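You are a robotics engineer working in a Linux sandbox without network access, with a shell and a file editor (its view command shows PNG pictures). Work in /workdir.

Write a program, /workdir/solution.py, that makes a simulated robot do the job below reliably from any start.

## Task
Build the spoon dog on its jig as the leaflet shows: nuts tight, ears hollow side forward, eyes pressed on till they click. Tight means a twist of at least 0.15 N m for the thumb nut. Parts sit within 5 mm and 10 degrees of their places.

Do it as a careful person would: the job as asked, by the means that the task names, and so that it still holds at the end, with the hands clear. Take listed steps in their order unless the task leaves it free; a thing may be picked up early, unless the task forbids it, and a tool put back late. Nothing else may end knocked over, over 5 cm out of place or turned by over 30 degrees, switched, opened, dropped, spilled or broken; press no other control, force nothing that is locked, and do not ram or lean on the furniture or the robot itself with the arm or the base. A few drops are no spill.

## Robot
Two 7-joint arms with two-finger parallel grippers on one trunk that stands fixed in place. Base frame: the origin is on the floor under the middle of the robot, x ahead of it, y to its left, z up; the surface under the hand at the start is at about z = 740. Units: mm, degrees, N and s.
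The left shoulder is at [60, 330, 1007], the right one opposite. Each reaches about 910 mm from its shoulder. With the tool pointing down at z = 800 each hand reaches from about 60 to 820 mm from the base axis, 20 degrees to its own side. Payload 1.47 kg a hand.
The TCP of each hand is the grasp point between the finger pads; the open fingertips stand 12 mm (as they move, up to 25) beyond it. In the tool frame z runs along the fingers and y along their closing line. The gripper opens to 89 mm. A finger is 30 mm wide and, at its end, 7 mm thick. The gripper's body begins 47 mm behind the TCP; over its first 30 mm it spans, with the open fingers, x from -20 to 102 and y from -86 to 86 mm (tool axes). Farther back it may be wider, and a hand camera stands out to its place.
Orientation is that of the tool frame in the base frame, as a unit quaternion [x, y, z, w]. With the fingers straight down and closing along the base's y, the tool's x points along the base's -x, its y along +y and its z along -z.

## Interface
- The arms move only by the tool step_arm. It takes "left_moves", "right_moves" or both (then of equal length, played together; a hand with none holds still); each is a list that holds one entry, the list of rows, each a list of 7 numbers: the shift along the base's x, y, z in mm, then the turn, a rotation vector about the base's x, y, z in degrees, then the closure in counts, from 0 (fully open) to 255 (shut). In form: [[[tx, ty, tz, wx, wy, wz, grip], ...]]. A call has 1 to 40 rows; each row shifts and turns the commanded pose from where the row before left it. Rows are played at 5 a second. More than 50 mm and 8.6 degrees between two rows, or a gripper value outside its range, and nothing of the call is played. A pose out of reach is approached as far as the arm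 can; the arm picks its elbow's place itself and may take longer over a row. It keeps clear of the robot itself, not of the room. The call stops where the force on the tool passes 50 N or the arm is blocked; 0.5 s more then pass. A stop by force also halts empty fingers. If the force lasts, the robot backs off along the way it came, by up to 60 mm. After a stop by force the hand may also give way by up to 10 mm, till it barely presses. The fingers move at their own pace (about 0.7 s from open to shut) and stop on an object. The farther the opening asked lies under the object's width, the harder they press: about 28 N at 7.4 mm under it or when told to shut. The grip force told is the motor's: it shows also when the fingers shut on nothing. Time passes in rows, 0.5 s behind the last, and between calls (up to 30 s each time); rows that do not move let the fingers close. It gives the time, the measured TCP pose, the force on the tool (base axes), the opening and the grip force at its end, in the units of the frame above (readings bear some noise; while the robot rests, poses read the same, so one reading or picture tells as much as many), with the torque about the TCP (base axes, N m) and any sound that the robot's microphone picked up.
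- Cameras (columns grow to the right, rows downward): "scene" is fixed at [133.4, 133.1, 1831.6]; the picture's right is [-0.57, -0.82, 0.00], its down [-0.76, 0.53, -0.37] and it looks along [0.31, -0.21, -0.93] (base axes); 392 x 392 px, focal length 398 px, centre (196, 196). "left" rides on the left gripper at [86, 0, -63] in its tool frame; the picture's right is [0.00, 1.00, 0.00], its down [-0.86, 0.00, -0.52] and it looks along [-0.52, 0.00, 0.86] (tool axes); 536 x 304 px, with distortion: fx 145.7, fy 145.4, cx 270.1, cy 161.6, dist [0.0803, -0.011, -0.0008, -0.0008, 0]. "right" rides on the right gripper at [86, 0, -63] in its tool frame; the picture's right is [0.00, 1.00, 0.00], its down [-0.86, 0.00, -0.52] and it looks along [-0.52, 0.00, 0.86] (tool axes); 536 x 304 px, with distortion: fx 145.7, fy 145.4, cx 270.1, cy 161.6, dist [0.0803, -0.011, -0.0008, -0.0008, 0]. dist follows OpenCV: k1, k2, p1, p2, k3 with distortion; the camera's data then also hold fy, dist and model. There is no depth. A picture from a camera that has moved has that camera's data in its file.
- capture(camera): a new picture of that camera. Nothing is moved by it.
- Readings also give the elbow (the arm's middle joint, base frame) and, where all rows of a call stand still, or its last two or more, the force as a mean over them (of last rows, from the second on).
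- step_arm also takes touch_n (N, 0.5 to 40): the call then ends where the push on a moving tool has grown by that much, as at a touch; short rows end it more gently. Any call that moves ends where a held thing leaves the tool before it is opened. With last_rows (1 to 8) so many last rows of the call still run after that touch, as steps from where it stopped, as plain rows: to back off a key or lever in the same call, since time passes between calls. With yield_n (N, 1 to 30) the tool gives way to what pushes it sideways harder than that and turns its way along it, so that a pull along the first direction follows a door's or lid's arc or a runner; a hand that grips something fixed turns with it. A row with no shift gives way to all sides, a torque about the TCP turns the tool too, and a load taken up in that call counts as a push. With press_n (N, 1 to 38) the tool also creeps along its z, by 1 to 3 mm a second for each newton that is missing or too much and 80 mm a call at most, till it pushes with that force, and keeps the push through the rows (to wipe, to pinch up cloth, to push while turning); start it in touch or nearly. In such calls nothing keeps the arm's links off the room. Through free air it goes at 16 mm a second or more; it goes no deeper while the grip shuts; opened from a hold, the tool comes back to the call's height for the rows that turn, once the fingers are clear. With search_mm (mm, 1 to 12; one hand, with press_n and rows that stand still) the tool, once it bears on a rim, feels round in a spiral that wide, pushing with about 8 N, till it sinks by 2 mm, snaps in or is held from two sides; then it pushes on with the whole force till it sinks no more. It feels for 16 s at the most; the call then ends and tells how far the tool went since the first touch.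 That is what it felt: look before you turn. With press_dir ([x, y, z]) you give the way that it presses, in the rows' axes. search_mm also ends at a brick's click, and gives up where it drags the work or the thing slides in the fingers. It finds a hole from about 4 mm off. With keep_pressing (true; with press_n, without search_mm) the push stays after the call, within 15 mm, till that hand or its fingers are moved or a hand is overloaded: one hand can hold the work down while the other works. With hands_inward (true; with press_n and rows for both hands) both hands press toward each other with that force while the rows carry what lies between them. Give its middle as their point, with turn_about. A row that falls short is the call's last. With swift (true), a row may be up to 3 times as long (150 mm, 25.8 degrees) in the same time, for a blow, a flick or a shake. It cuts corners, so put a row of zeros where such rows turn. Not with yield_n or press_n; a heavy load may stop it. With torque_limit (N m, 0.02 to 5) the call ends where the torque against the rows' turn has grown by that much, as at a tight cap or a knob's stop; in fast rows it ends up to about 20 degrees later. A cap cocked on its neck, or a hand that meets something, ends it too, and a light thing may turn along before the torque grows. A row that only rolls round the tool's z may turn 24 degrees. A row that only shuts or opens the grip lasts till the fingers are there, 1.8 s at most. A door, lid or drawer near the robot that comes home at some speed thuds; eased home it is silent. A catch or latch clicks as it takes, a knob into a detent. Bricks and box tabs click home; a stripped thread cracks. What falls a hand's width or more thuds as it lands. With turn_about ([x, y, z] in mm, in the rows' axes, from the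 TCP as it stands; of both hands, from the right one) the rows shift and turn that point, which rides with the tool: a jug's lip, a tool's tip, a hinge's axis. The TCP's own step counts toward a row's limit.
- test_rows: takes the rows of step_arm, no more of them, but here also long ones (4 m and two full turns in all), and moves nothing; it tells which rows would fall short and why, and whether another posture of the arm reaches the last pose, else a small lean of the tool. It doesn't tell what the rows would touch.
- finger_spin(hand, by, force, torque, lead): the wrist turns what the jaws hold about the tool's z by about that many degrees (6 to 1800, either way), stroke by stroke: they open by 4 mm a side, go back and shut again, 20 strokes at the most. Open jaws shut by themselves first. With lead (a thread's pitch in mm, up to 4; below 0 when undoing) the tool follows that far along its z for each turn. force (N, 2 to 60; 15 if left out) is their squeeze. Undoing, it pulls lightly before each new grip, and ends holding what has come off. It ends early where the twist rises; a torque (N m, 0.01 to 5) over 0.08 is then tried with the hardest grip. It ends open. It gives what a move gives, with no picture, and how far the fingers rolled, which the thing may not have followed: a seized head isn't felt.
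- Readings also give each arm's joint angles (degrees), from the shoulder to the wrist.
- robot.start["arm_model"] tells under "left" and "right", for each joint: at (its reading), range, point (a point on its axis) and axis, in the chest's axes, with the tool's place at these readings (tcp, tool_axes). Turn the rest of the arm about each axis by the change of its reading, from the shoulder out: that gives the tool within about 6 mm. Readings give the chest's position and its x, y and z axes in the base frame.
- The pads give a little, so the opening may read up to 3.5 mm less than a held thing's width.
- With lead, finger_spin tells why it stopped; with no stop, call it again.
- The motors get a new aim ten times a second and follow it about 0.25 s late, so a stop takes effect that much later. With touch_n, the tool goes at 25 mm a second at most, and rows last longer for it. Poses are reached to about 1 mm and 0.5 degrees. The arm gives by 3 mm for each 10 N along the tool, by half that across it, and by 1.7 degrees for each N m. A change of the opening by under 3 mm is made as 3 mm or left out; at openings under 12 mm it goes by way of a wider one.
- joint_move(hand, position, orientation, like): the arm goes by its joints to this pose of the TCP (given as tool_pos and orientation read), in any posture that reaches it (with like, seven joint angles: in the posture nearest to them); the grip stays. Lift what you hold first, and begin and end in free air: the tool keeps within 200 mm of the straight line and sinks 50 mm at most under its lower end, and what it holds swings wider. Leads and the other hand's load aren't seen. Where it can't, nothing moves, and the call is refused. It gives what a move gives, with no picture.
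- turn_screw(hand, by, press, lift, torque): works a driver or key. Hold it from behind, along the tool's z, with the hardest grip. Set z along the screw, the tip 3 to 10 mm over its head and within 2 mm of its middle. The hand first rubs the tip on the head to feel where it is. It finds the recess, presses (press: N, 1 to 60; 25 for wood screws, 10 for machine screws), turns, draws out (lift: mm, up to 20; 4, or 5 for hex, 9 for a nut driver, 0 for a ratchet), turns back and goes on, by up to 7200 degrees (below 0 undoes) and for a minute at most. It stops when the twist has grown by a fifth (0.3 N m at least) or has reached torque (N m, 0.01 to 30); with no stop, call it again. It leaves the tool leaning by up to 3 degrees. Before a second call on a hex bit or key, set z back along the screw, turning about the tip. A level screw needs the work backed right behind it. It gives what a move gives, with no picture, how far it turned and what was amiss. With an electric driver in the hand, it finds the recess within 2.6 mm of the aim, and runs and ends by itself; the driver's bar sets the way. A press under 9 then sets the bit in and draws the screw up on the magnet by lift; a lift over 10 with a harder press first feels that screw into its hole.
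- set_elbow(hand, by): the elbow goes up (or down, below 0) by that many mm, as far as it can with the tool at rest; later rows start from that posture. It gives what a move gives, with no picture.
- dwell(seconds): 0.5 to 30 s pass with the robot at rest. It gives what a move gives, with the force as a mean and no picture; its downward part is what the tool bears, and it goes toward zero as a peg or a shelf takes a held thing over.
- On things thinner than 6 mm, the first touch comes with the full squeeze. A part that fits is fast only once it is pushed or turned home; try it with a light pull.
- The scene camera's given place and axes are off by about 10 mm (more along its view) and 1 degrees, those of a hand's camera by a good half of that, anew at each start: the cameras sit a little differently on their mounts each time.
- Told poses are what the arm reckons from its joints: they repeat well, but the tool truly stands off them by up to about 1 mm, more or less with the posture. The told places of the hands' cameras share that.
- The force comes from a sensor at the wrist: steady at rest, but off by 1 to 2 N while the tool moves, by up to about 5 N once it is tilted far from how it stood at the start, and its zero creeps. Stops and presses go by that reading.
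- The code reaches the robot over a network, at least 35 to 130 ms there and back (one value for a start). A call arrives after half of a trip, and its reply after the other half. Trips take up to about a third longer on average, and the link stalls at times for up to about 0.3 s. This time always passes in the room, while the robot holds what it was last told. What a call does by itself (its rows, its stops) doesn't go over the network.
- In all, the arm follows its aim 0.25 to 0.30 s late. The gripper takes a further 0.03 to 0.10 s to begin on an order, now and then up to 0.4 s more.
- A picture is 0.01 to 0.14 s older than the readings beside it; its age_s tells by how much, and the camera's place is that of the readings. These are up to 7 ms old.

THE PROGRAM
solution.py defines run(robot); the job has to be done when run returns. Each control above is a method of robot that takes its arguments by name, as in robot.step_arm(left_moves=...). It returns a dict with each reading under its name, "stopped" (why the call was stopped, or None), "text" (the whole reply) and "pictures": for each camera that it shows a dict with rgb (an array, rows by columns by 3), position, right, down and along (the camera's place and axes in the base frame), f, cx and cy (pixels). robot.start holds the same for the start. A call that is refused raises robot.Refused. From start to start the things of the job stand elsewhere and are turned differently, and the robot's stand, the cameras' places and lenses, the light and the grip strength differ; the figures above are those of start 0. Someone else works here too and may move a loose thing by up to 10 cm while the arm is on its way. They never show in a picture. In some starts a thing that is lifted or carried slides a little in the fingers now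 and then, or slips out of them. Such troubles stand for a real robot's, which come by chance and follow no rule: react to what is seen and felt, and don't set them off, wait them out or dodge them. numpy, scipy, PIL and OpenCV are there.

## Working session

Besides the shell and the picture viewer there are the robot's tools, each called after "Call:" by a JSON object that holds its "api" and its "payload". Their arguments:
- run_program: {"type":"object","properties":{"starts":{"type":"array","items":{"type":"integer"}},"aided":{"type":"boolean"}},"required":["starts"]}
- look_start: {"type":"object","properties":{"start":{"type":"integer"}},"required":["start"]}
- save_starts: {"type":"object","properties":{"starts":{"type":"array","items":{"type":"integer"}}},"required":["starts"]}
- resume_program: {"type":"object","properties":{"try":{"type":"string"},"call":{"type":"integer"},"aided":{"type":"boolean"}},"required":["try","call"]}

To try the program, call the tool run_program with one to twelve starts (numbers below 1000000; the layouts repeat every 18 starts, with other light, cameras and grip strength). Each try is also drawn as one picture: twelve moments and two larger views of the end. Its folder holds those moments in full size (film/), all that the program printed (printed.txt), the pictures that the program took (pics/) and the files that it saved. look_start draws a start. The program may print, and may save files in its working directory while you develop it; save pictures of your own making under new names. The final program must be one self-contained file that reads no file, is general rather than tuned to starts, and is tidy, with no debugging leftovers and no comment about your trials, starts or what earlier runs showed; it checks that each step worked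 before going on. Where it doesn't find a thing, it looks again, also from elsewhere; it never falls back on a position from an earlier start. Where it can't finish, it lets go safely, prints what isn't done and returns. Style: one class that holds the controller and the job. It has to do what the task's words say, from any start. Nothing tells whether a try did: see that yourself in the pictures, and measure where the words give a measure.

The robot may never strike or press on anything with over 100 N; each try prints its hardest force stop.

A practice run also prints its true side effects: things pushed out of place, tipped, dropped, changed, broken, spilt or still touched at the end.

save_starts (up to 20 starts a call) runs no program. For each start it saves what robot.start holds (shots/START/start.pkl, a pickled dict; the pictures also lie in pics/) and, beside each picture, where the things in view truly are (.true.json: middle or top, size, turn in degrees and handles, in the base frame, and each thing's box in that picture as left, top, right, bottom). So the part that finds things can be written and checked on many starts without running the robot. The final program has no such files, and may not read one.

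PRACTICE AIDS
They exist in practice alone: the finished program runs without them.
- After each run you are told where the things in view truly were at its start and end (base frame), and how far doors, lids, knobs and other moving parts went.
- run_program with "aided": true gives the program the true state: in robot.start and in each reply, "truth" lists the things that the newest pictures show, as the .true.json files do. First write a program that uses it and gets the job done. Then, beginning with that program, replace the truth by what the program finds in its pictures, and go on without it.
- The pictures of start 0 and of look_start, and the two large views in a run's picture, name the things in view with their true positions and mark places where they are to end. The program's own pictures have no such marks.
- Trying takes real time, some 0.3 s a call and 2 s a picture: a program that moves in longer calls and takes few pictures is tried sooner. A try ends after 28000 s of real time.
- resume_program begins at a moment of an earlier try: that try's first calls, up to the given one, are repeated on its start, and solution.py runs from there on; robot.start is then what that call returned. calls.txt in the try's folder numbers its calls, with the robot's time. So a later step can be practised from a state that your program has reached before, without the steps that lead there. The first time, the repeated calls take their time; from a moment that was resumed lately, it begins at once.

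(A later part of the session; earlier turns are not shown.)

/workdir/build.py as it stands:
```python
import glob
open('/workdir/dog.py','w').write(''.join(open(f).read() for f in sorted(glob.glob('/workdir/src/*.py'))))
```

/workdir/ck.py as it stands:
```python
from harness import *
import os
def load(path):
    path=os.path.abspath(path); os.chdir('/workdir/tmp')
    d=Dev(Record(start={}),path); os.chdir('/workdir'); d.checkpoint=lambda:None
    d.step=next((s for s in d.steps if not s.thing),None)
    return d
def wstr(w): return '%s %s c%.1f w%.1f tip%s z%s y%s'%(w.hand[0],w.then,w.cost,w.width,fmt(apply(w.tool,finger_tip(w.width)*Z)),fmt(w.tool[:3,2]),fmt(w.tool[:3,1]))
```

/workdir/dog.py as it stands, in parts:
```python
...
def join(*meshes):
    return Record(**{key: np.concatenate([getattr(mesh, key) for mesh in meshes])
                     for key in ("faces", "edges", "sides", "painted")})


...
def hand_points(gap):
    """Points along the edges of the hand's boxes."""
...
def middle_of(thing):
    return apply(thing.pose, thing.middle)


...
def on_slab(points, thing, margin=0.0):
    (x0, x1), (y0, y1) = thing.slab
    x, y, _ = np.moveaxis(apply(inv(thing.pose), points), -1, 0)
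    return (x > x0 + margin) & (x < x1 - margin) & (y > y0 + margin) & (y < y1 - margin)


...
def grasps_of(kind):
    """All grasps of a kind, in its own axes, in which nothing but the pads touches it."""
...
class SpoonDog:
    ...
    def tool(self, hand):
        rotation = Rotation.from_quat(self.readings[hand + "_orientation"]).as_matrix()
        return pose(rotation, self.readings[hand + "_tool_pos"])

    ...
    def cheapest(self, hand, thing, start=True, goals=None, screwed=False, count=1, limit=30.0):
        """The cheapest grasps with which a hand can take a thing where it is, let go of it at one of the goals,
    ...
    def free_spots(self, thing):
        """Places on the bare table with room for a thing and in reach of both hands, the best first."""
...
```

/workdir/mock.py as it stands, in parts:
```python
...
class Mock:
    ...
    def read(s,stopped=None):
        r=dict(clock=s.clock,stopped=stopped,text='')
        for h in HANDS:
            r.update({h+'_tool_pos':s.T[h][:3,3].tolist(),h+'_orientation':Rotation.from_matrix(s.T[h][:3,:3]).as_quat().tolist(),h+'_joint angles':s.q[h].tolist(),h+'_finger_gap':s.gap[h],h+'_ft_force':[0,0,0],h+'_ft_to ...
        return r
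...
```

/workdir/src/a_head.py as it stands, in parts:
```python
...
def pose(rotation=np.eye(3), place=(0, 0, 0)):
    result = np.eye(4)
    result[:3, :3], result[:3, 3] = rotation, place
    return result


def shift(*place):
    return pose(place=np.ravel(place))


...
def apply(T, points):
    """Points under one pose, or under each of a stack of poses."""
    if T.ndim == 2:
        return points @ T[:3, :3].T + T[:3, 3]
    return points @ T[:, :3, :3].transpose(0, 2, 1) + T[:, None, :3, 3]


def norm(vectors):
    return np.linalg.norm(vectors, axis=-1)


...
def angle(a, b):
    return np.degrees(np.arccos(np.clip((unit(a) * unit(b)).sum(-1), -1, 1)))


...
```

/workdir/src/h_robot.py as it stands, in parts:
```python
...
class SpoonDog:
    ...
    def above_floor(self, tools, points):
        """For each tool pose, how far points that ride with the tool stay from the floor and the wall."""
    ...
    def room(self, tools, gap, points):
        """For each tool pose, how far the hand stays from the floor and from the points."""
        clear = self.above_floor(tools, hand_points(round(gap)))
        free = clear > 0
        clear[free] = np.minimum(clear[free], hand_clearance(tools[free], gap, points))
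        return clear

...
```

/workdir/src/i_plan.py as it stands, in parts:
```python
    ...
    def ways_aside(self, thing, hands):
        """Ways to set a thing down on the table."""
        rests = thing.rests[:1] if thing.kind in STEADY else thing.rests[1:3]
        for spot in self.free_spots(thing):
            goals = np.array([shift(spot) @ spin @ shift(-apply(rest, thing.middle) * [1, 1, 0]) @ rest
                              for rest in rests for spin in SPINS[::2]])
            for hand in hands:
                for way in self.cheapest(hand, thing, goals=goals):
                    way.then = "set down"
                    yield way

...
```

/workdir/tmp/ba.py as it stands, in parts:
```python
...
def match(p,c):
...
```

```bash
cd /workdir; export OPENBLAS_NUM_THREADS=1 OMP_NUM_THREADS=1; ls tmp/mock/7/c*.pkl | sort -V | head -1
cat > tmp/d3.py <<'E'
from ck import *
import glob
d=load(sorted(glob.glob('tmp/mock/7/c*.pkl'),key=lambda f:int(f.split('/c')[-1][:-4]))[0]); st=d.step
for th in d.things:
  if th.kind is EYE:
    print(th.pose[:3,3]-d.jig.pose[:3,3],th.pose[2,2],on_slab(middle_of(th),d.jig,-4))
    for h in HANDS: print([wstr(w) for w in d.cheapest(h,th,True,count=2)])
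g=grasps_of(EYE); print(len(g.cost)); print(d.free_spots(th))
import collections
low=np.array([apply(T,hand_points(20))[:,2].min() for T in g.tool]); lean=np.round(angle(g.tool[:,:3,2],-Z))
for l in np.unique(lean): print(l,np.sort(low[lean==l])[::-1][:8])
E
./py tmp/d3.py
```

```text
tmp/mock/7/c62.pkl
[   0.7 -125.5    0.3] 0.9999999917594788 True
['l mount c6.6 w11.6 tip[0.0 8.8 11.7] z[0.0 0.7 -0.7] y[1.0 0.0 0.0]']
['r mount c7.0 w11.6 tip[0.0 8.8 11.7] z[0.0 0.7 -0.7] y[1.0 0.0 0.0]']
[-226.6 -466.8  -11.8] 0.9999999939409 False
['l mount c3.8 w11.6 tip[0.0 11.4 6.3] z[0.0 0.3 -1.0] y[1.0 0.0 0.0]', 'l mount c3.8 w11.6 tip[0.0 -11.4 6.3] z[0.0 -0.3 -1.0] y[1.0 0.0 0.0]']
['r mount c4.1 w11.6 tip[0.0 -11.4 6.3] z[0.0 -0.3 -1.0] y[1.0 0.0 0.0]', 'r mount c4.3 w11.6 tip[0.0 -11.6 5.3] z[0.0 -0.3 -1.0] y[1.0 0.0 0.0]']
635
[array([310.,  35., 740.]), array([325., 260., 740.]), array([565., -10., 740.])]
0.0 [3.2 3.2 3.2 3.2 3.2 2.2 2.2 2.2]
15.0 [2.3 2.3 1.4 1.4 1.2 1.2 0.2 0.2]
30.0 [ 1.6  1.6  0.7  0.7 -0.1 -0.1 -0.7 -0.7]
45.0 [ 1.   0.3 -0.4 -1.8 -2.1 -2.9 -3.6 -3.9]
60.0 [ 0.7  0.2 -1.3 -2.8 -3.2 -3.7 -5.2 -5.8]
75.0 [-15.5 -16.2 -17.  -18.6 -19.8 -20.6 -21.4 -22.9]
90.0 [-41.2 -41.2 -41.2 -41.2 -45.7 -45.7 -45.7 -45.7]
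105.0 [-106.5 -108.  -108.8 -109.6 -110.8 -112.4 -113.1 -113.9]
120.0 [-168.6 -168.6 -171.6 -171.6 -172.5 -172.5 -173.1 -173.1]
135.0 [-219.3 -219.3 -222.5 -222.5 -223.5 -223.5 -225.7 -225.7]
150.0 [-253.8 -253.8 -256.1 -256.1 -259.  -259.  -259.6 -259.6]
165.0 [-271.5 -271.5 -272.7 -272.7 -274.5 -274.5 -276.3 -276.3]
180.0 [-270.4 -270.4 -270.4 -270.4 -270.4 -276.4 -276.4 -276.4]
```

```bash
cd /workdir; export OPENBLAS_NUM_THREADS=1 OMP_NUM_THREADS=1
python3 - <<'E'
p='src/h_robot.py'; s=open(p).read()
s=s.replace('''how far the hand stays from the floor and from the points."""
        clear = self.above_floor(tools, hand_points(round(gap)))
''','''how far the hand stays from the floor, which it may graze, and from the points."""
        clear = self.above_floor(tools, hand_points(round(gap))) + 1.0
''')
open(p,'w').write(s)
p='src/i_plan.py'; s=open(p).read()
s=s.replace("goals = np.array([shift(spot) @ spin","goals = np.array([shift(spot + Z) @ spin")
open(p,'w').write(s)
E
python3 build.py; df -h /workdir | tail -1; du -sh runs/013_start16 runs; free -m | head -2
```

```text
/dev/vda        252G  2.4G   79G   3% /
102M	runs/013_start16
616M	runs
               total        used        free      shared  buff/cache   available
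Mem:            3984         316        3433          13         457        3668
```

Call:
{"api": "run_program", "payload": {"starts": [0,2,3,4,5,7,9,10]}}

```text
start 0: the program ran to its end; ended at 1121 s after 475 calls; force stops 0; side effects: none; picture: runs/015_start0/film.png
truly, at the start (base frame, mm): spoon spine middle [432.0, 186.0, 759.0], turned 30.0 degrees; spoon tongue middle [475.0, 341.0, 768.0], turned -86.0 degrees; spoon skull middle [381.0, 321.0, 779.0], turned -86.0 degrees; right hind leg middle [489.0, -249.0, 791.0], turned -95.0 degrees; left hind leg middle [714.0, -357.0, 795.0], turned -82.0 degrees; right front leg middle [597.0, -240.0, 791.0], turned -97.0 degrees; left front leg middle [497.0, -359.0, 795.0], turned 66.0 degrees; spoon ear middle [400.0, -175.0, 780.0], turned -90.0 degrees; spoon ear middle [400.0, -225.0, 780.0], turned -90.0 degrees; spoon tail middle [400.0, -286.0, 793.0], turned -90.0 degrees; spacer ring middle [400.0, -330.0, 759.0], turned -90.0 degrees; spacer ring middle [400.0, -375.0, 759.0], turned -90.0 degrees; thumb nut middle [600.0, -164.0, 749.0], turned -92.0 degrees; thumb nut middle [282.0, -371.0, 749.0], turned 163.0 degrees; thumb nut middle [605.0, -383.0, 749.0], turned 87.0 degrees; bead eye middle [411.0, -98.0, 746.0], turned -42.0 degrees
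truly, at the end (base frame, mm): spoon spine middle [520.0, 55.0, 869.0], turned -90.0 degrees; spoon tongue middle [475.0, 341.0, 768.0], turned -86.0 degrees; spoon skull middle [381.0, 321.0, 779.0], turned -86.0 degrees; right hind leg middle [540.0, -27.0, 803.0], turned -87.0 degrees; left hind leg middle [498.0, -29.0, 807.0], turned -88.0 degrees; right front leg middle [541.0, 86.0, 803.0], turned -88.0 degrees; left front leg middle [496.0, 84.0, 807.0], turned -87.0 degrees; spoon ear middle [400.0, -176.0, 780.0], turned -90.0 degrees; spoon ear middle [400.0, -226.0, 780.0], turned -90.0 degrees; spoon tail middle [390.0, -330.0, 760.0], turned -66.0 degrees; thumb nut middle [520.0, -47.0, 877.0], turned 151.0 degrees; thumb nut middle [282.0, -371.0, 749.0], turned 163.0 degrees; thumb nut middle [520.0, 53.0, 877.0], turned 131.0 degrees; bead eye middle [411.0, -98.0, 746.0], turned -42.0 degrees; bead eye middle [282.0, -261.0, 746.0], turned 40.0 degrees; fittings board middle [370.0, -271.0, 750.0], turned -90.0 degrees
he {step.name} can't be mounted: {mishaps[-1] if mishaps else 'too many moves'}")
dog.Trouble: the tail can't be mounted: no way to bring the tail to its place

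start 2: the program ran to its end; ended at 1673 s after 789 calls; force stops 0; side effects: sd ear0 is still touched; picture: runs/015_start2/film.png
truly, at the start (base frame, mm): spoon spine middle [663.0, 330.0, 762.0], turned -13.0 degrees; spoon tongue middle [512.0, 399.0, 768.0], turned -90.0 degrees; spoon skull middle [417.0, 388.0, 779.0], turned -90.0 degrees; right hind leg middle [628.0, -138.0, 791.0], turned 80.0 degrees; left hind leg middle [746.0, -189.0, 795.0], turned 174.0 degrees; right front leg middle [785.0, -284.0, 791.0], turned -174.0 degrees; left front leg middle [567.0, -288.0, 795.0], turned 90.0 degrees; spoon ear middle [450.0, -125.0, 780.0], turned -90.0 degrees; spoon ear middle [450.0, -175.0, 780.0], turned -90.0 degrees; spoon tail middle [450.0, -236.0, 793.0], turned -90.0 degrees; spacer ring middle [450.0, -280.0, 759.0], turned -90.0 degrees; spacer ring middle [450.0, -325.0, 759.0], turned -90.0 degrees; thumb nut middle [579.0, 53.0, 761.0], turned -44.0 degrees; thumb nut middle [333.0, -278.0, 749.0], turned -72.0 degrees; thumb nut middle [438.0, 37.0, 749.0], turned 175.0 degrees; bead eye middle [413.0, -359.0, 746.0], turned -53.0 degrees
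truly, at the end (base frame, mm): spoon spine middle [571.0, 105.0, 869.0], turned -90.0 degrees; spoon tongue middle [572.0, 211.0, 884.0], turned -91.0 degrees; spoon skull middle [572.0, 195.0, 895.0], turned -91.0 degrees; right hind leg middle [590.0, 22.0, 803.0], turned -87.0 degrees; left hind leg middle [547.0, 20.0, 807.0], turned -88.0 degrees; right front leg middle [591.0, 135.0, 803.0], turned -88.0 degrees; left front leg middle [548.0, 134.0, 807.0], turned -88.0 degrees; spoon ear middle [559.0, 181.0, 944.0], turned -82.0 degrees; spoon ear middle [450.0, -178.0, 780.0], turned -90.0 degrees; spoon tail middle [570.0, -33.0, 886.0], turned -90.0 degrees; spacer ring middle [570.0, 3.0, 865.0], turned -16.0 degrees; spacer ring middle [571.0, 103.0, 865.0], turned -88.0 degrees; thumb nut middle [570.0, 3.0, 877.0], turned 45.0 degrees; thumb nut middle [570.0, 103.0, 877.0], turned 109.0 degrees; thumb nut middle [571.0, 157.0, 907.0], turned -43.0 degrees; bead eye middle [564.0, 205.0, 904.0], turned 117.0 degrees
me} can't be mounted: {mishaps[-1] if mishaps else 'too many moves'}")
dog.Trouble: the left ear can't be mounted: the left ear stays 11.7 mm short of its seat

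start 3: the program ran to its end; ended at 2017 s after 836 calls; force stops 2, the hardest at 65 N; side effects: sd eye0 on the floor; picture: runs/015_start3/film.png
truly, at the start (base frame, mm): spoon spine middle [576.0, 86.0, 791.0], turned 150.0 degrees; spoon tongue middle [573.0, 370.0, 768.0], turned -91.0 degrees; spoon skull middle [478.0, 360.0, 779.0], turned -91.0 degrees; right hind leg middle [641.0, -92.0, 791.0], turned -144.0 degrees; left hind leg middle [819.0, -302.0, 795.0], turned -69.0 degrees; right front leg middle [714.0, -229.0, 791.0], turned 1.0 degrees; left front leg middle [606.0, -304.0, 795.0], turned 111.0 degrees; spoon ear middle [500.0, -125.0, 780.0], turned -90.0 degrees; spoon ear middle [500.0, -175.0, 780.0], turned -90.0 degrees; spoon tail middle [500.0, -236.0, 793.0], turned -90.0 degrees; spacer ring middle [500.0, -280.0, 759.0], turned -90.0 degrees; spacer ring middle [500.0, -325.0, 759.0], turned -90.0 degrees; thumb nut middle [451.0, -218.0, 759.0], turned -3.0 degrees; thumb nut middle [490.0, -53.0, 749.0], turned 90.0 degrees; thumb nut middle [617.0, -186.0, 749.0], turned 114.0 degrees; bead eye middle [451.0, -23.0, 746.0], turned -142.0 degrees
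truly, at the end (base frame, mm): spoon spine middle [625.0, 110.0, 879.0], turned -88.0 degrees; spoon tongue middle [616.0, 215.0, 898.0], turned -83.0 degrees; spoon skull middle [609.0, 197.0, 908.0], turned -70.0 degrees; right hind leg middle [650.0, 31.0, 811.0], turned -86.0 degrees; left hind leg middle [607.0, 28.0, 813.0], turned -87.0 degrees; right front leg middle [648.0, 143.0, 815.0], turned -90.0 degrees; left front leg middle [605.0, 142.0, 818.0], turned -90.0 degrees; spoon ear middle [500.0, -126.0, 780.0], turned -90.0 degrees; spoon ear middle [500.0, -176.0, 780.0], turned -90.0 degrees; spoon tail middle [626.0, -29.0, 891.0], turned -88.0 degrees; spacer ring middle [628.0, 9.0, 871.0], turned 137.0 degrees; spacer ring middle [624.0, 109.0, 875.0], turned -59.0 degrees; thumb nut middle [628.0, 8.0, 883.0], turned 136.0 degrees; thumb nut middle [624.0, 108.0, 887.0], turned -29.0 degrees; thumb nut middle [622.0, 161.0, 919.0], turned 165.0 degrees; bead eye middle [597.0, 203.0, 917.0], turned 152.0 degrees
.name} can't be mounted: {mishaps[-1] if mishaps else 'too many moves'}")
dog.Trouble: the left eye can't be mounted: no way to bring the left eye to its place

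start 4: the program ran to its end; ended at 215 s after 113 calls; force stops 0; side effects: none; picture: runs/015_start4/film.png
truly, at the start (base frame, mm): spoon spine middle [756.0, 534.0, 761.0], turned -161.0 degrees; spoon tongue middle [560.0, 476.0, 768.0], turned -87.0 degrees; spoon skull middle [466.0, 459.0, 779.0], turned -87.0 degrees; right hind leg middle [594.0, -98.0, 791.0], turned -91.0 degrees; left hind leg middle [704.0, -94.0, 795.0], turned 7.0 degrees; right front leg middle [877.0, -126.0, 791.0], turned 154.0 degrees; left front leg middle [653.0, -219.0, 795.0], turned 92.0 degrees; spoon ear middle [505.0, -4.0, 780.0], turned -90.0 degrees; spoon ear middle [504.0, -54.0, 780.0], turned -90.0 degrees; spoon tail middle [504.0, -115.0, 793.0], turned -90.0 degrees; spacer ring middle [503.0, -159.0, 759.0], turned -90.0 degrees; spacer ring middle [503.0, -204.0, 759.0], turned -90.0 degrees; thumb nut middle [457.0, 259.0, 749.0], turned 26.0 degrees; thumb nut middle [692.0, 34.0, 752.0], turned -166.0 degrees; thumb nut middle [436.0, 131.0, 749.0], turned -151.0 degrees; bead eye middle [496.0, 76.0, 746.0], turned -174.0 degrees
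truly, at the end (base frame, mm): spoon spine middle [620.0, 205.0, 869.0], turned -90.0 degrees; spoon tongue middle [560.0, 476.0, 768.0], turned -87.0 degrees; spoon skull middle [466.0, 459.0, 779.0], turned -87.0 degrees; right hind leg middle [594.0, -98.0, 791.0], turned -91.0 degrees; left hind leg middle [704.0, -94.0, 795.0], turned 7.0 degrees; right front leg middle [877.0, -126.0, 791.0], turned 154.0 degrees; left front leg middle [653.0, -219.0, 795.0], turned 92.0 degrees; spoon ear middle [505.0, -4.0, 780.0], turned -90.0 degrees; spoon ear middle [504.0, -54.0, 780.0], turned -90.0 degrees; spoon tail middle [504.0, -115.0, 793.0], turned -90.0 degrees; spacer ring middle [503.0, -204.0, 759.0], turned -90.0 degrees; thumb nut middle [457.0, 259.0, 749.0], turned 26.0 degrees; thumb nut middle [692.0, 34.0, 752.0], turned -166.0 degrees; thumb nut middle [436.0, 131.0, 749.0], turned -151.0 degrees; bead eye middle [496.0, 76.0, 746.0], turned -174.0 degrees; bead eye middle [701.0, -14.0, 746.0], turned -141.0 degrees
e mounted: {mishaps[-1] if mishaps else 'too many moves'}")
dog.Trouble: the right front leg can't be mounted: no way to bring the right front leg to its place

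start 5: the program ran to its end; ended at 623 s after 374 calls; force stops 0; side effects: sd ring1 is still touched; picture: runs/015_start5/film.png
truly, at the start (base frame, mm): spoon spine middle [548.0, 147.0, 791.0], turned 137.0 degrees; spoon tongue middle [514.0, 333.0, 768.0], turned -91.0 degrees; spoon skull middle [419.0, 322.0, 779.0], turned -91.0 degrees; right hind leg middle [546.0, -189.0, 791.0], turned -3.0 degrees; left hind leg middle [563.0, -347.0, 795.0], turned 95.0 degrees; right front leg middle [765.0, -368.0, 791.0], turned -125.0 degrees; left front leg middle [732.0, -249.0, 795.0], turned -30.0 degrees; spoon ear middle [450.0, -175.0, 780.0], turned -90.0 degrees; spoon ear middle [450.0, -225.0, 780.0], turned -90.0 degrees; spoon tail middle [450.0, -286.0, 793.0], turned -90.0 degrees; spacer ring middle [450.0, -330.0, 759.0], turned -90.0 degrees; spacer ring middle [450.0, -375.0, 759.0], turned -90.0 degrees; thumb nut middle [585.0, 10.0, 761.0], turned 54.0 degrees; thumb nut middle [626.0, -87.0, 761.0], turned 87.0 degrees; thumb nut middle [537.0, -125.0, 749.0], turned 127.0 degrees; bead eye middle [407.0, -57.0, 746.0], turned 130.0 degrees
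truly, at the end (base frame, mm): spoon spine middle [570.0, 55.0, 869.0], turned -90.0 degrees; spoon tongue middle [514.0, 333.0, 768.0], turned -91.0 degrees; spoon skull middle [419.0, 322.0, 779.0], turned -91.0 degrees; right hind leg middle [592.0, -28.0, 803.0], turned -89.0 degrees; left hind leg middle [549.0, -28.0, 807.0], turned -91.0 degrees; right front leg middle [592.0, 85.0, 803.0], turned -91.0 degrees; left front leg middle [549.0, 86.0, 807.0], turned -91.0 degrees; spoon ear middle [450.0, -175.0, 780.0], turned -90.0 degrees; spoon ear middle [450.0, -225.0, 780.0], turned -90.0 degrees; spoon tail middle [450.0, -286.0, 793.0], turned -90.0 degrees; spacer ring middle [450.0, -330.0, 759.0], turned -90.0 degrees; spacer ring middle [573.0, 56.0, 898.0], turned -77.0 degrees; thumb nut middle [370.0, 126.0, 749.0], turned 37.0 degrees; thumb nut middle [431.0, 111.0, 749.0], turned 101.0 degrees; thumb nut middle [537.0, -125.0, 749.0], turned 127.0 degrees; bead eye middle [407.0, -57.0, 746.0], turned 130.0 degrees
mounted: {mishaps[-1] if mishaps else 'too many moves'}")
dog.Trouble: the shoulder spacer can't be mounted: the shoulder spacer stays 7.8 mm short of its seat

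start 7: the program ran to its end; ended at 1549 s after 640 calls; force stops 0; side effects: none; picture: runs/015_start7/film.png
truly, at the start (base frame, mm): spoon spine middle [453.0, 170.0, 791.0], turned 176.0 degrees; spoon tongue middle [436.0, 499.0, 768.0], turned -90.0 degrees; spoon skull middle [341.0, 487.0, 779.0], turned -90.0 degrees; right hind leg middle [487.0, -71.0, 791.0], turned -91.0 degrees; left hind leg middle [747.0, -115.0, 795.0], turned -48.0 degrees; right front leg middle [586.0, -93.0, 791.0], turned -97.0 degrees; left front leg middle [498.0, -212.0, 795.0], turned -85.0 degrees; spoon ear middle [400.0, -25.0, 780.0], turned -90.0 degrees; spoon ear middle [400.0, -75.0, 780.0], turned -90.0 degrees; spoon tail middle [400.0, -136.0, 793.0], turned -90.0 degrees; spacer ring middle [400.0, -180.0, 759.0], turned -90.0 degrees; spacer ring middle [400.0, -225.0, 759.0], turned -90.0 degrees; thumb nut middle [701.0, -204.0, 749.0], turned 89.0 degrees; thumb nut middle [362.0, 106.0, 749.0], turned 84.0 degrees; thumb nut middle [375.0, 53.0, 749.0], turned 129.0 degrees; bead eye middle [520.0, 78.0, 758.0], turned -136.0 degrees
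truly, at the end (base frame, mm): spoon spine middle [520.0, 205.0, 869.0], turned -91.0 degrees; spoon tongue middle [522.0, 312.0, 884.0], turned -91.0 degrees; spoon skull middle [521.0, 295.0, 895.0], turned -91.0 degrees; right hind leg middle [541.0, 122.0, 803.0], turned -87.0 degrees; left hind leg middle [498.0, 121.0, 807.0], turned -91.0 degrees; right front leg middle [542.0, 235.0, 803.0], turned -90.0 degrees; left front leg middle [499.0, 235.0, 807.0], turned -91.0 degrees; spoon ear middle [536.0, 279.0, 922.0], turned -91.0 degrees; spoon ear middle [506.0, 280.0, 922.0], turned -88.0 degrees; spoon tail middle [519.0, 67.0, 886.0], turned -91.0 degrees; spacer ring middle [519.0, 103.0, 865.0], turned 119.0 degrees; spacer ring middle [520.0, 203.0, 865.0], turned -92.0 degrees; thumb nut middle [519.0, 103.0, 877.0], turned -108.0 degrees; thumb nut middle [521.0, 257.0, 907.0], turned 42.0 degrees; thumb nut middle [520.0, 203.0, 877.0], turned -69.0 degrees; bead eye middle [513.0, 305.0, 904.0], turned -81.0 degrees

start 9: the program ran to its end; ended at 473 s after 251 calls; force stops 0; side effects: none; picture: runs/015_start9/film.png
truly, at the start (base frame, mm): spoon spine middle [434.0, 6.0, 766.0], turned -146.0 degrees; spoon tongue middle [455.0, 273.0, 768.0], turned -82.0 degrees; spoon skull middle [363.0, 249.0, 779.0], turned -82.0 degrees; right hind leg middle [350.0, -110.0, 791.0], turned 27.0 degrees; left hind leg middle [741.0, -324.0, 795.0], turned -141.0 degrees; right front leg middle [519.0, -223.0, 791.0], turned 60.0 degrees; left front leg middle [563.0, -395.0, 795.0], turned -171.0 degrees; spoon ear middle [394.0, -215.0, 780.0], turned -87.0 degrees; spoon ear middle [397.0, -265.0, 780.0],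 turned -87.0 degrees; spoon tail middle [400.0, -326.0, 793.0], turned -87.0 degrees; spacer ring middle [402.0, -370.0, 759.0], turned -87.0 degrees; spacer ring middle [404.0, -415.0, 759.0], turned -87.0 degrees; thumb nut middle [521.0, -137.0, 761.0], turned -52.0 degrees; thumb nut middle [355.0, -374.0, 759.0], turned -177.0 degrees; thumb nut middle [355.0, -311.0, 759.0], turned 40.0 degrees; bead eye middle [275.0, -265.0, 746.0], turned -103.0 degrees
truly, at the end (base frame, mm): spoon spine middle [520.0, 4.0, 869.0], turned -90.0 degrees; spoon tongue middle [455.0, 273.0, 768.0], turned -82.0 degrees; spoon skull middle [363.0, 249.0, 779.0], turned -82.0 degrees; right hind leg middle [542.0, -79.0, 803.0], turned -90.0 degrees; left hind leg middle [751.0, -447.0, 750.0], turned -180.0 degrees; right front leg middle [542.0, 34.0, 803.0], turned -91.0 degrees; left front leg middle [498.0, 34.0, 807.0], turned -89.0 degrees; spoon ear middle [394.0, -215.0, 780.0], turned -87.0 degrees; spoon ear middle [397.0, -265.0, 780.0], turned -87.0 degrees; spoon tail middle [400.0, -326.0, 793.0], turned -87.0 degrees; spacer ring middle [402.0, -370.0, 759.0], turned -87.0 degrees; spacer ring middle [404.0, -415.0, 759.0], turned -87.0 degrees; thumb nut middle [311.0, 52.0, 749.0], turned -97.0 degrees; thumb nut middle [355.0, -374.0, 759.0], turned -177.0 degrees; thumb nut middle [355.0, -311.0, 759.0], turned 40.0 degrees; bead eye middle [275.0, -265.0, 746.0], turned -103.0 degrees
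't be mounted: {mishaps[-1] if mishaps else 'too many moves'}")
dog.Trouble: the left hind leg can't be mounted: no way to bring the left hind leg to its place

start 10: the program ran to its end; ended at 419 s after 233 calls; force stops 0; side effects: none; picture: runs/015_start10/film.png
truly, at the start (base frame, mm): spoon spine middle [566.0, 208.0, 760.0], turned 20.0 degrees; spoon tongue middle [617.0, 530.0, 768.0], turned -95.0 degrees; spoon skull middle [521.0, 525.0, 779.0], turned -95.0 degrees; right hind leg middle [647.0, 37.0, 791.0], turned -2.0 degrees; left hind leg middle [895.0, -106.0, 795.0], turned 147.0 degrees; right front leg middle [767.0, -29.0, 791.0], turned -94.0 degrees; left front leg middle [722.0, -154.0, 795.0], turned -153.0 degrees; spoon ear middle [550.0, 25.0, 780.0], turned -90.0 degrees; spoon ear middle [550.0, -25.0, 780.0], turned -90.0 degrees; spoon tail middle [550.0, -86.0, 793.0], turned -90.0 degrees; spacer ring middle [550.0, -130.0, 759.0], turned -90.0 degrees; spacer ring middle [550.0, -175.0, 759.0], turned -90.0 degrees; thumb nut middle [447.0, -131.0, 749.0], turned 95.0 degrees; thumb nut middle [512.0, 21.0, 759.0], turned 5.0 degrees; thumb nut middle [449.0, 104.0, 749.0], turned 46.0 degrees; bead eye middle [426.0, -204.0, 746.0], turned -139.0 degrees
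truly, at the end (base frame, mm): spoon spine middle [671.0, 254.0, 869.0], turned -91.0 degrees; spoon tongue middle [617.0, 530.0, 768.0], turned -95.0 degrees; spoon skull middle [521.0, 525.0, 779.0], turned -95.0 degrees; right hind leg middle [691.0, 171.0, 803.0], turned -90.0 degrees; left hind leg middle [763.0, -61.0, 761.0], turned -113.0 degrees; right front leg middle [692.0, 285.0, 803.0], turned -89.0 degrees; left front leg middle [649.0, 284.0, 807.0], turned -89.0 degrees; spoon ear middle [550.0, 25.0, 780.0], turned -90.0 degrees; spoon ear middle [550.0, -25.0, 780.0], turned -90.0 degrees; spoon tail middle [550.0, -86.0, 793.0], turned -90.0 degrees; spacer ring middle [550.0, -130.0, 759.0], turned -90.0 degrees; spacer ring middle [550.0, -175.0, 759.0], turned -90.0 degrees; thumb nut middle [447.0, -131.0, 749.0], turned 95.0 degrees; thumb nut middle [512.0, 21.0, 759.0], turned 5.0 degrees; thumb nut middle [449.0, 104.0, 749.0], turned 46.0 degrees; bead eye middle [627.0, -33.0, 746.0], turned -74.0 degrees
't be mounted: {mishaps[-1] if mishaps else 'too many moves'}")
dog.Trouble: the left hind leg can't be mounted: no way to bring the left hind leg to its place
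```

```bash
cd /workdir; for s in 0 4 9 10; do echo "== $s"; grep -B3 "TROUBLE" runs/015_start$s/log.txt | grep "TROUBLE\|way \|heard\|closed\|found\|stopped" | grep -v Traceback| sed 's/ t[0-9]* c[0-9]*//' | cut -c1-140 | uniq | head -14; done
```

```text
== 0
[75 p29] closed 5.90 for 5.80 (-0.40 0.30 0.70)
[76 p29] stopped step_arm stopped in row 9 (left hand): the held thing left the tool; the commanded pose is now the measured one
[76 p29] TROUBLE the spine slipped out of the fingers
[111 p39] TROUBLE the spine stays 5.2 mm short of its seat
[223 p71] heard thud
[223 p71] stopped step_arm stopped in row 11 (right hand): the held thing left the tool; the commanded pose is now the measured one
[223 p71] TROUBLE the left hind leg slipped out of the fingers
[265 p82] closed 14.70 for 15.70 (0.20 -0.10 0.40)
[268 p82] stopped step_arm stopped in row 4 (left hand): the held thing left the tool; the commanded pose is now the measured one
[268 p82] TROUBLE the left hind leg slipped out of the fingers
[294 p90] way left hind leg right mount 5.65 width 15.70 tip [-8.0 8.0 108] z [-0.2 0.2 -1.0] leans (15 15)
[305 p93] TROUBLE the fingers met something at the left hind leg
[465 p140] closed 3.10 for 2.60 (-0.10 1.30 0.50)
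[467 p140] stopped step_arm stopped in row 4 (right hand): the held thing left the tool; the commanded pose is now the measured one
== 4
[113 p38] way right front leg right pass 14.73 width 2.40 tip [1.9 18.6 60.2] z [0.0 -0.9 -0.5] leans (60)
[113 p38] TROUBLE no clear way for the right hand
[113 p38] way right front leg right pass 14.84 width 2.40 tip [1.4 20.4 68.9] z [0.0 -0.9 -0.5] leans (60)
[113 p38] TROUBLE no clear way for the right hand
[113 p38] way right front leg right pass 16.23 width 2.40 tip [1.9 18.6 60.2] z [0.0 -0.9 -0.5] leans (60)
[113 p38] TROUBLE no clear way for the right hand
[113 p38] way right front leg right pass 16.34 width 2.40 tip [1.4 20.4 68.9] z [0.0 -0.9 -0.5] leans (60)
[113 p38] TROUBLE no clear way for the right hand
[113 p38] TROUBLE no way to bring the right front leg to its place
== 9
[251 p87] found ((left hind leg 0.66 [750 -449 755]))
[251 p87] TROUBLE no way to bring the left hind leg to its place
== 10
[147 p49] closed 14.80 for 15.70 (-0.20 0.20 0.60)
[148 p49] stopped step_arm stopped in row 6 (left hand): the held thing left the tool; the commanded pose is now the measured one
[148 p49] TROUBLE the right hind leg slipped out of the fingers
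[223 p72] way left hind leg right set down 8.19 width 15.70 tip [2.4 4.2 99.0] z [-0.2 -0.4 -0.9] leans (30)
[224 p72] heard thud
[224 p72] stopped step_arm stopped in row 13 (right hand): the held thing left the tool; the commanded pose is now the measured one
[224 p72] TROUBLE the left hind leg slipped out of the fingers
[233 p76] found ((left hind leg 0.65 [764 -63.0 758]))
[233 p76] TROUBLE no way to bring the left hind leg to its place
```

```bash
cd /workdir; cat > stat.py <<'E'
import sys,glob,re,numpy as np
for f in sorted(sum([glob.glob(f'runs/{r}_start*/log.txt') for r in sys.argv[1:]],[])):
    out=[];way=None
    for l in open(f):
        m=re.match(r'\[(\d+) t(\d+)[^\]]*\] (.*)',l)
        if not m: continue
        n,t,x=m.groups()
        if x.startswith('way '): way=re.match(r'way (.*) (left|right) (mount|pass|set down) .* width (\S+)',x)
        if x.startswith('closed'): out.append(''.join(w[0] for w in way[1].split()) .upper() if 'leg' in way[1] else way[1][:3]); out[-1]+=':'+x.split()[1][:-1]
        if x.startswith('in hand'):
            v=re.findall(r'\[([^\]]*)\]',x); a,b=[np.array(k.split(),float) for k in v]
            if np.linalg.norm(a)>1.5 or np.linalg.norm(b)>4.5: out[-1]+='<%s|%s>'%(v[0],v[1])
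        if 'slipped' in x and x.startswith('TROUBLE'): out[-1]+='!SLIP'
        elif x.startswith('TROUBLE') and not out[-1].endswith('?'): out[-1]+='?'
    print(f.split('/')[1],' '.join(out))
E
python3 stat.py 013 015
```

```text
013_start1 spi:2.8 spi:12.4 RFL:15.6 RHL:14.8 LFL:16.0? LHL:15.2?
013_start16 nut:24.1 spi:11.2 RFL:16.0 RHL:14.8 LFL:16.0 LHL:15.1 spa:17.6 spa:18.8 nut:24.1 nut:23.5 tai:3.1? ton:5.9?
015_start0 spi:5.9!SLIP spi:5.9? RFL:16.1 RHL:14.7 LFL:16.1 LHL:14.7!SLIP LHL:14.7 LHL:14.7!SLIP LHL:15.0? LHL:14.7 spa:17.5 spa:18.9 nut:23.4 nut:23.1 tai:3.1!SLIP?
015_start10 spi:2.9<0.1 -0.4 0.1|2.0 3.8 2.1> spi:12.2 RFL:15.8 RHL:14.8!SLIP RHL:14.8 LFL:2.5 LHL:15.8!SLIP?
015_start2 nut:24.1 spi:6.1 spi:11.2 RFL:15.8 RHL:14.8? LFL:14.8 LHL:15.8 spa:17.6 spa:18.7 nut:24.1 nut:24.1 tai:3.2 ton:13.0 sku:13.0 nut:23.8 eye:11.9? eye:11.9 eye:11.9? eye:11.9? eye:11.9 ear:6.8?
015_start3 spi:12.7 RFL:14.8 RHL:15.2 LFL:14.8 LHL:16.0 spa:17.7 spa:18.8 nut:23.9 nut:23.9 tai:3.2 ton:13.1 sku:12.7 nut:23.6 nut:23.9 eye:12.0? eye:12.0? eye:12.0? eye:12.0?!SLIP?
015_start4 spi:3.2 spi:6.1?
015_start5 nut:23.5 nut:24.0 spi:11.1<0.4 -0.1 1.4|-0.2 7.0 -0.1> RFL:15.7 RHL:14.9 LFL:14.9<-1.2 0.1 -1.2|0.9 -3.3 -0.7> LHL:15.1 spa:17.6<-4.8 -0.0 4.5|-0.7 -5.6 -0.8>?
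015_start7 spi:11.2<0.3 -0.2 0.3|1.7 -4.9 0.2> RFL:15.7 RHL:14.8 eye:12.1 LFL:14.8 LHL:14.8 spa:17.6 spa:18.7 nut:23.6 nut:23.9 tai:3.2<-0.5 1.8 -0.5|-0.2 0.1 -0.5> ton:5.9 sku:12.8 nut:23.9 eye:12.1 eye:12.1 ear:6.8? ear:6.8
015_start9 nut:23.8 eye:11.9 spi:6.1 RFL:15.5 RHL:14.8 LFL:15.5?
```

```bash
cd /workdir; n=$(grep "===== left eye" runs/015_start3/log.txt | head -1 | cut -c2-4); X="over \|---\|====\|at grasp\|closed\|locate" ./lg 015_start3 $n 26;  n=$(grep "===== left eye" runs/015_start2/log.txt | head -1 | cut -c2-4); echo; X="over \|---\|====\|at grasp\|closed\|locate\|in hand\|down\|align" ./lg 015_start2 $n 22
```

```text
[453 p134] inspect neck nut 0.63 223 [1.7 0.1 0.2] [1.6 0.2 0.2]
[453 p134] way eye left mount 3.37 width 11.60 tip [0.0 -11.5 2.3] z [0.0 -0.0 -1.0] leans (0 0)
[470 p140] in hand eye (0.84 0.84) 57 [-0.2 0.0 -0.2] [0.1 -0.6 -0.0]
[470 p140] align skull 0.62 1072 [0.1 1.3 0.0 -0.1 0.2 -0.7]
[473 p140]   down [0.2 -0.0 3.3] True (-0.30 -0.30 0.80)
[474 p140] press 10 [0.5 0.5 -0.5] (-4.00 2.10 10.60)
[475 p140] press 15 [0.7 0.5 -0.8] (-6.30 2.80 14.90)
[476 p140] press 20 [0.7 0.4 -1.6] (-8.40 3.80 20.30)
[477 p140] heard thud
[478 p140] heard thud, thud, thud
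[483 p140] tips [0.0 0.1 -3.0]
[484 p140] tips 20 [1.8 -0.0 -9.1] (-6.40 1.90 19.40)
[485 p140] tips 29 [2.7 -0.4 -9.4] (-8.80 2.40 26.50)
[486 p140] tips 38 [3.1 -0.4 -9.5] (-13.00 4.10 36.90)
[487 p140] TROUBLE the left hand didn't get where it was sent: it fell short
[487 p140] way eye right mount 5.10 width 11.60 tip [0.0 11.0 8.3] z [0.0 0.5 -0.9] leans (31 30)
[495 p143] TROUBLE the eye isn't where it was
[504 p147] found ()
[534 p159] found ()
[557 p168] found ()
[581 p177] found ((eye 0.33 [639 -51.0 745]))
[581 p177] way eye left mount 5.00 width 11.60 tip [0.0 -11.5 2.3] z [0.0 -0.0 -1.0] leans (0 0)
[598 p183] in hand eye (0.84 0.86) 60 [-0.1 0.0 -0.1] [0.4 -1.3 -0.1]
[598 p183] align skull 0.62 1074 [-0.5 -0.5 -0.5 0.3 0.1 0.0]
[601 p183]   down [0.1 -0.2 3.7] True (-0.10 0.00 0.40)
[602 p183]   down [-0.2 -0.1 2.0] True (0.50 -0.10 1.00)

[480 p144] inspect neck nut 0.65 210 [-0.6 0.5 -1.3] [0.1 -0.5 0.2]
[480 p144] way eye right mount 5.09 width 11.60 tip [0.0 11.4 6.3] z [0.0 0.3 -1.0] leans (15 15)
[503 p150] press 10 [0.5 0.8 -0.9] (-3.60 -2.80 10.10)
[504 p150] press 15 [0.7 1.0 -1.1] (-5.20 -4.70 15.10)
[505 p150] press 20 [0.8 1.0 -1.3] (-5.40 -5.40 19.90)
[509 p150] TROUBLE out of the right hand's reach
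[509 p150] way eye left mount 4.37 width 11.60 tip [0.0 -11.5 2.3] z [0.0 -0.0 -1.0] leans (1 1)
[533 p156] press 10 [0.2 0.3 -0.4] (-4.90 0.70 9.60)
[534 p156] press 15 [0.5 0.4 -0.5] (-7.70 1.10 14.80)
[535 p156] press 20 [0.7 0.3 -0.8] (-8.30 2.40 18.90)
[542 p156] tips [0.1 -0.0 1.6]
[543 p156] tips 20 [2.0 0.2 0.4] (-7.10 1.40 19.80)
[544 p156] tips 29 [2.2 0.2 0.3] (-9.80 2.50 28.60)
[545 p156] tips 38 [2.4 0.2 0.2] (-14.50 3.60 38.20)
[546 p156] heard snap
[552 p158] inspect left eye 0.76 44 [-2.0 0.1 0.4] [1.4 0.6 -0.2]
[552 p158] way eye right mount 7.32 width 11.60 tip [0.0 -11.4 6.3] z [0.0 -0.3 -1.0] leans (15 15)
[574 p164] press 10 [0.4 0.3 -0.3] (-0.30 0.40 9.70)
[575 p164] press 15 [0.7 0.3 -0.3] (-1.90 -1.30 14.50)
[576 p164] press 20 [0.9 0.5 -0.8] (-3.20 -2.50 19.30)
[580 p164] TROUBLE out of the right hand's reach
[580 p164] way eye left mount 4.81 width 11.60 tip [0.0 11.5 2.2] z [0.0 -0.0 -1.0] leans (1 1)
```

```bash
cd /workdir; cat > cl <<'E'
#!/usr/bin/env python3
import sys,re
run,a,b,h=sys.argv[1],int(sys.argv[2]),int(sys.argv[3]),sys.argv[4]
for l in open(f'/workdir/runs/{run}/calls.log'):
    n=int(l.split()[0])
    if a<=n<=b:
        P=l.split('\\n'); print(P[0].split('clock')[0][:75],*[x.replace(h+'_','') for x in P[1:] if re.match(h+'_(tool_pos|ft_force|finger_gap)',x) or not re.match('left|right|chest',x)])
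E
chmod +x cl; ./cl 015_start3 473 488 left; ./cl 015_start2 545 548 left; grep -h "down\|press\|heard\|=== .* e[ya]\|TROUB" runs/015_start7/log.txt | sed -n '/left eye/,$p' | sed 's/ t[0-9]* c[0-9]*//' | cut -c1-90
```

```text
473 step_arm {'touch_n': 4} " tool_pos: [604.3, 213.3, 927.6] ft_force: [-0.3, -0.3, 0.8] finger_gap: 12.0 stopped in row 8 (left hand): the force on the tool changed by as much as was asked; the commanded pose now lies on the row's line, as far along as the tool got"

474 step_arm {'press_n': 10, 'press_dir': [0, 0, -1]} " tool_pos: [604.8, 213.8, 927.1] ft_force: [-4.0, 2.1, 10.6] finger_gap: 12.0
475 step_arm {'press_n': 15, 'press_dir': [0, 0, -1]} " tool_pos: [605.0, 213.8, 926.8] ft_force: [-6.3, 2.8, 14.9] finger_gap: 12.0
476 step_arm {'press_n': 20, 'press_dir': [0, 0, -1]} " tool_pos: [605.0, 213.7, 926.0] ft_force: [-8.4, 3.8, 20.3] finger_gap: 12.0
477 step_arm {} " tool_pos: [605.1, 213.5, 925.7] ft_force: [0.2, -0.6, 0.3] finger_gap: 19.9 heard: thud"

478 step_arm {} " tool_pos: [603.4, 213.1, 947.6] ft_force: [0.1, -0.5, 0.8] finger_gap: 19.9 heard: thud, thud, thud"

479 step_arm {} " tool_pos: [604.3, 213.8, 960.5] ft_force: [0.1, -0.3, 0.5] finger_gap: 19.9
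480 step_arm {} " tool_pos: [604.3, 213.8, 960.5] ft_force: [0.1, -0.2, 0.4] finger_gap: 0.0
481 step_arm {} " tool_pos: [612.3, 205.6, 959.6] ft_force: [0.2, -0.3, 0.4] finger_gap: 0.0
482 step_arm {} " tool_pos: [612.4, 204.7, 941.4] ft_force: [0.3, -0.4, 0.4] finger_gap: 0.0
483 step_arm {'touch_n': 4.0} " tool_pos: [612.4, 204.9, 931.2] ft_force: [0.4, -0.2, 0.7] finger_gap: 0.0
484 step_arm {'press_n': 20, 'press_dir': [0, 0, -1]} " tool_pos: [614.2, 204.8, 925.1] ft_force: [-6.4, 1.9, 19.4] finger_gap: 0.0
485 step_arm {'press_n': 29, 'press_dir': [0, 0, -1]} " tool_pos: [615.1, 204.4, 924.8] ft_force: [-8.8, 2.4, 26.5] finger_gap: 0.0
486 step_arm {'press_n': 38, 'press_dir': [0, 0, -1]} " tool_pos: [615.5, 204.4, 924.7] ft_force: [-13.0, 4.1, 36.9] finger_gap: 0.0
487 step_arm {} " tool_pos: [609.8, 205.1, 937.3] ft_force: [0.2, -0.4, 0.5] finger_gap: 0.0
488 step_arm {} " tool_pos: [352.4, 466.5, 1087.2] ft_force: [0.6, -0.3, 0.7] finger_gap: 0.0
545 step_arm {'press_n': 38, 'press_dir': [0, 0, -1]} " tool_pos: [565.1, 205.7, 933.9] ft_force: [-14.5, 3.6, 38.2] finger_gap: 0.0
546 step_arm {} " tool_pos: [560.6, 205.4, 939.1] ft_force: [0.4, -0.8, -0.6] finger_gap: 0.0 heard: snap"

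547 step_arm {} " tool_pos: [562.3, 205.8, 964.0] ft_force: [0.4, -0.6, -0.5] finger_gap: 0.0
548 step_arm {} " tool_pos: [562.3, 205.8, 964.0] ft_force: [0.0, -0.6, -0.8] finger_gap: 20.2
[468 p143] ===== left eye
[490 p149]   down [0.0 0.4 2.6] True (-0.50 0.10 0.80)
[491 p149] press 10 [1.2 0.5 -2.0] (-3.80 2.00 10.20)
[492 p149] press 15 [1.3 0.5 -2.3] (-5.00 2.80 14.80)
[493 p149] heard snap
[493 p149] press 20 [1.9 0.4 -5.2] (-6.30 2.70 18.00)
[500 p151] ===== right eye
[522 p157]   down [-0.3 -0.1 3.4] True (-0.80 -0.20 1.20)
[523 p157] press 10 [0.3 0.2 -0.4] (-4.50 0.20 9.70)
[524 p157] press 15 [0.8 0.2 -0.9] (-5.30 1.20 14.20)
[525 p157] press 20 [1.3 0.4 -1.4] (-7.70 1.20 19.10)
[533 p157] heard snap
[540 p159] ===== left ear
[560 p165]   down [0.5 0.0 10.9] True (-0.50 0.40 0.60)
[561 p165]   down [0.4 0.0 10.9] True (-0.90 0.20 0.60)
[562 p165]   down [0.1 0.2 10.5] True (-1.10 0.40 0.60)
[563 p165] TROUBLE the left ear stays 10.5 mm short of its seat
[572 p168]   down [0.7 -0.8 11.0] True (-0.10 0.10 0.40)
[573 p168]   down [0.8 -0.8 11.0] True (0.00 0.00 0.20)
[574 p168]   down [1.1 -0.8 11.0] True (-0.30 0.20 0.40)
[575 p168] TROUBLE the left ear stays 11.0 mm short of its seat
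[584 p171]   down [-0.5 0.1 10.2] True (-0.80 0.00 0.30)
[585 p171]   down [-0.5 0.2 10.3] True (-0.40 0.30 -0.10)
[586 p171]   down [-0.5 0.3 10.2] True (-0.80 0.00 0.20)
[587 p171] TROUBLE the left ear stays 10.2 mm short of its seat
[596 p174]   down [0.2 -0.2 10.8] True (-0.60 0.10 0.40)
[597 p174]   down [0.2 -0.2 10.8] True (-0.50 0.10 0.40)
[598 p174]   down [0.2 -0.2 10.8] True (-0.60 0.10 0.30)
[599 p174] TROUBLE the left ear stays 10.8 mm short of its seat
[608 p177]   down [-0.8 0.3 9.6] True (-0.20 0.00 0.10)
[609 p177]   down [-0.7 0.2 -0.3] False (-0.80 0.20 2.60)
[615 p179] ===== right ear
[634 p185]   down [0.5 -0.1 0.4] False (-1.10 -0.10 3.90)
```

```bash
cd /workdir
n=$(grep "===== shoulder spacer" runs/015_start5/log.txt | head -1 | cut -c2-4); X="over \|---\|====" ./lg 015_start5 $n 14; sed -n '/^def show/,/^def pfit/p' dev.py | head -18
```

```text
[231 p74] inspect left hind leg 0.57 276 [1.6 0.4 0.5] [-0.1 -0.4 -0.8]
[231 p74] way spacer right mount 3.96 width 18.00 tip [0.0 -7.0 5.0] z [0.0 0.0 1.0] leans (0 0)
[238 p77] locate spacer 0.66 was 0.59 [0.2 0.4 0.3 -0.0 -0.1 -0.4]
[240 p77] at grasp spacer [0.0 0.1 0.5] False
[241 p77] closed 17.60 for 18.00 (0.20 -0.50 0.40)
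[248 p80] in hand spacer (0.53 0.66) 153 [-4.8 -0.0 4.5] [-0.7 -5.6 -0.8]
[248 p80] align spine 0.55 1366 [-0.6 1.0 0.5 0.0 -0.1 0.2]
[251 p80]   down [1.1 -0.2 9.5] True (0.30 -1.10 0.70)
[252 p80]   down [0.7 -0.4 9.6] True (-0.10 -0.60 0.50)
[253 p80]   down [1.1 -0.4 9.5] True (0.10 -0.60 0.70)
[254 p80] TROUBLE the shoulder spacer stays 9.5 mm short of its seat
[260 p83] in hand spacer (0.57 0.58) 156 [-0.1 0.1 -0.1] [0.2 0.6 0.1]
[260 p83] align spine 0.56 1296 [0.4 -0.5 0.1 0.0 0.0 0.0]
[263 p83]   down [0.3 0.4 9.7] True (-0.30 -0.90 0.30)
def show(pic,bodies,at=None,half=None,px=340,label='',others=(),dots=True,spacing=None):
    "overlay; if at/half given: an undistorted, upright crop round that point"
    C=camera(pic)
    if at is None:
        s=px/536; im=cv2.resize(gam(pic.rgb),None,fx=s,fy=s,interpolation=cv2.INTER_CUBIC); f=lambda P:(pixels(pic,P)+.5)*s-.5
    else:
        c=apply(inv(C),np.asarray(at,float)); d=unit(c); r=-unit(X-d*d[0]); dn=np.cross(d,r); k=norm(c)
        g=(np.mgrid[0:px,0:px]-(px-1)/2)*2*half/px
        uv=pixels(pic,c+g[1][...,None]*r+g[0][...,None]*dn); im=gam(sample(pic.rgb,uv,cv2.INTER_CUBIC)); im[~in_frame(pic,uv)]=0
        f=lambda P:np.stack([P@r,P@dn],1)*k/(P@d)[:,None]*px/2/half+(px-1)/2
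    if dots:
      F=screens(pic,[*bodies,*others])
      for b in bodies:
        m=outline(pic,b.mesh,b.pose,spacing or 2.0); m=some(m,~hidden(m.points+.2*m.outward,F))
        for (u,v),rim in zip(f(m.points),m.rim):
            if 0<=u<im.shape[1]-1 and 0<=v<im.shape[0]-1: im[int(round(v)),int(round(u))]=(255,0,0) if rim else (0,255,0)
    im=np.ascontiguousarray(im); cv2.putText(im,str(label),(3,14),0,.45,(255,255,0)); return im
def pfit(pics,make,x,sig,rounds=4,widths=(1.5,1,.8,.6,.6),reach=4,others=lambda p:(),use=None,x0=None,slack=0):
```

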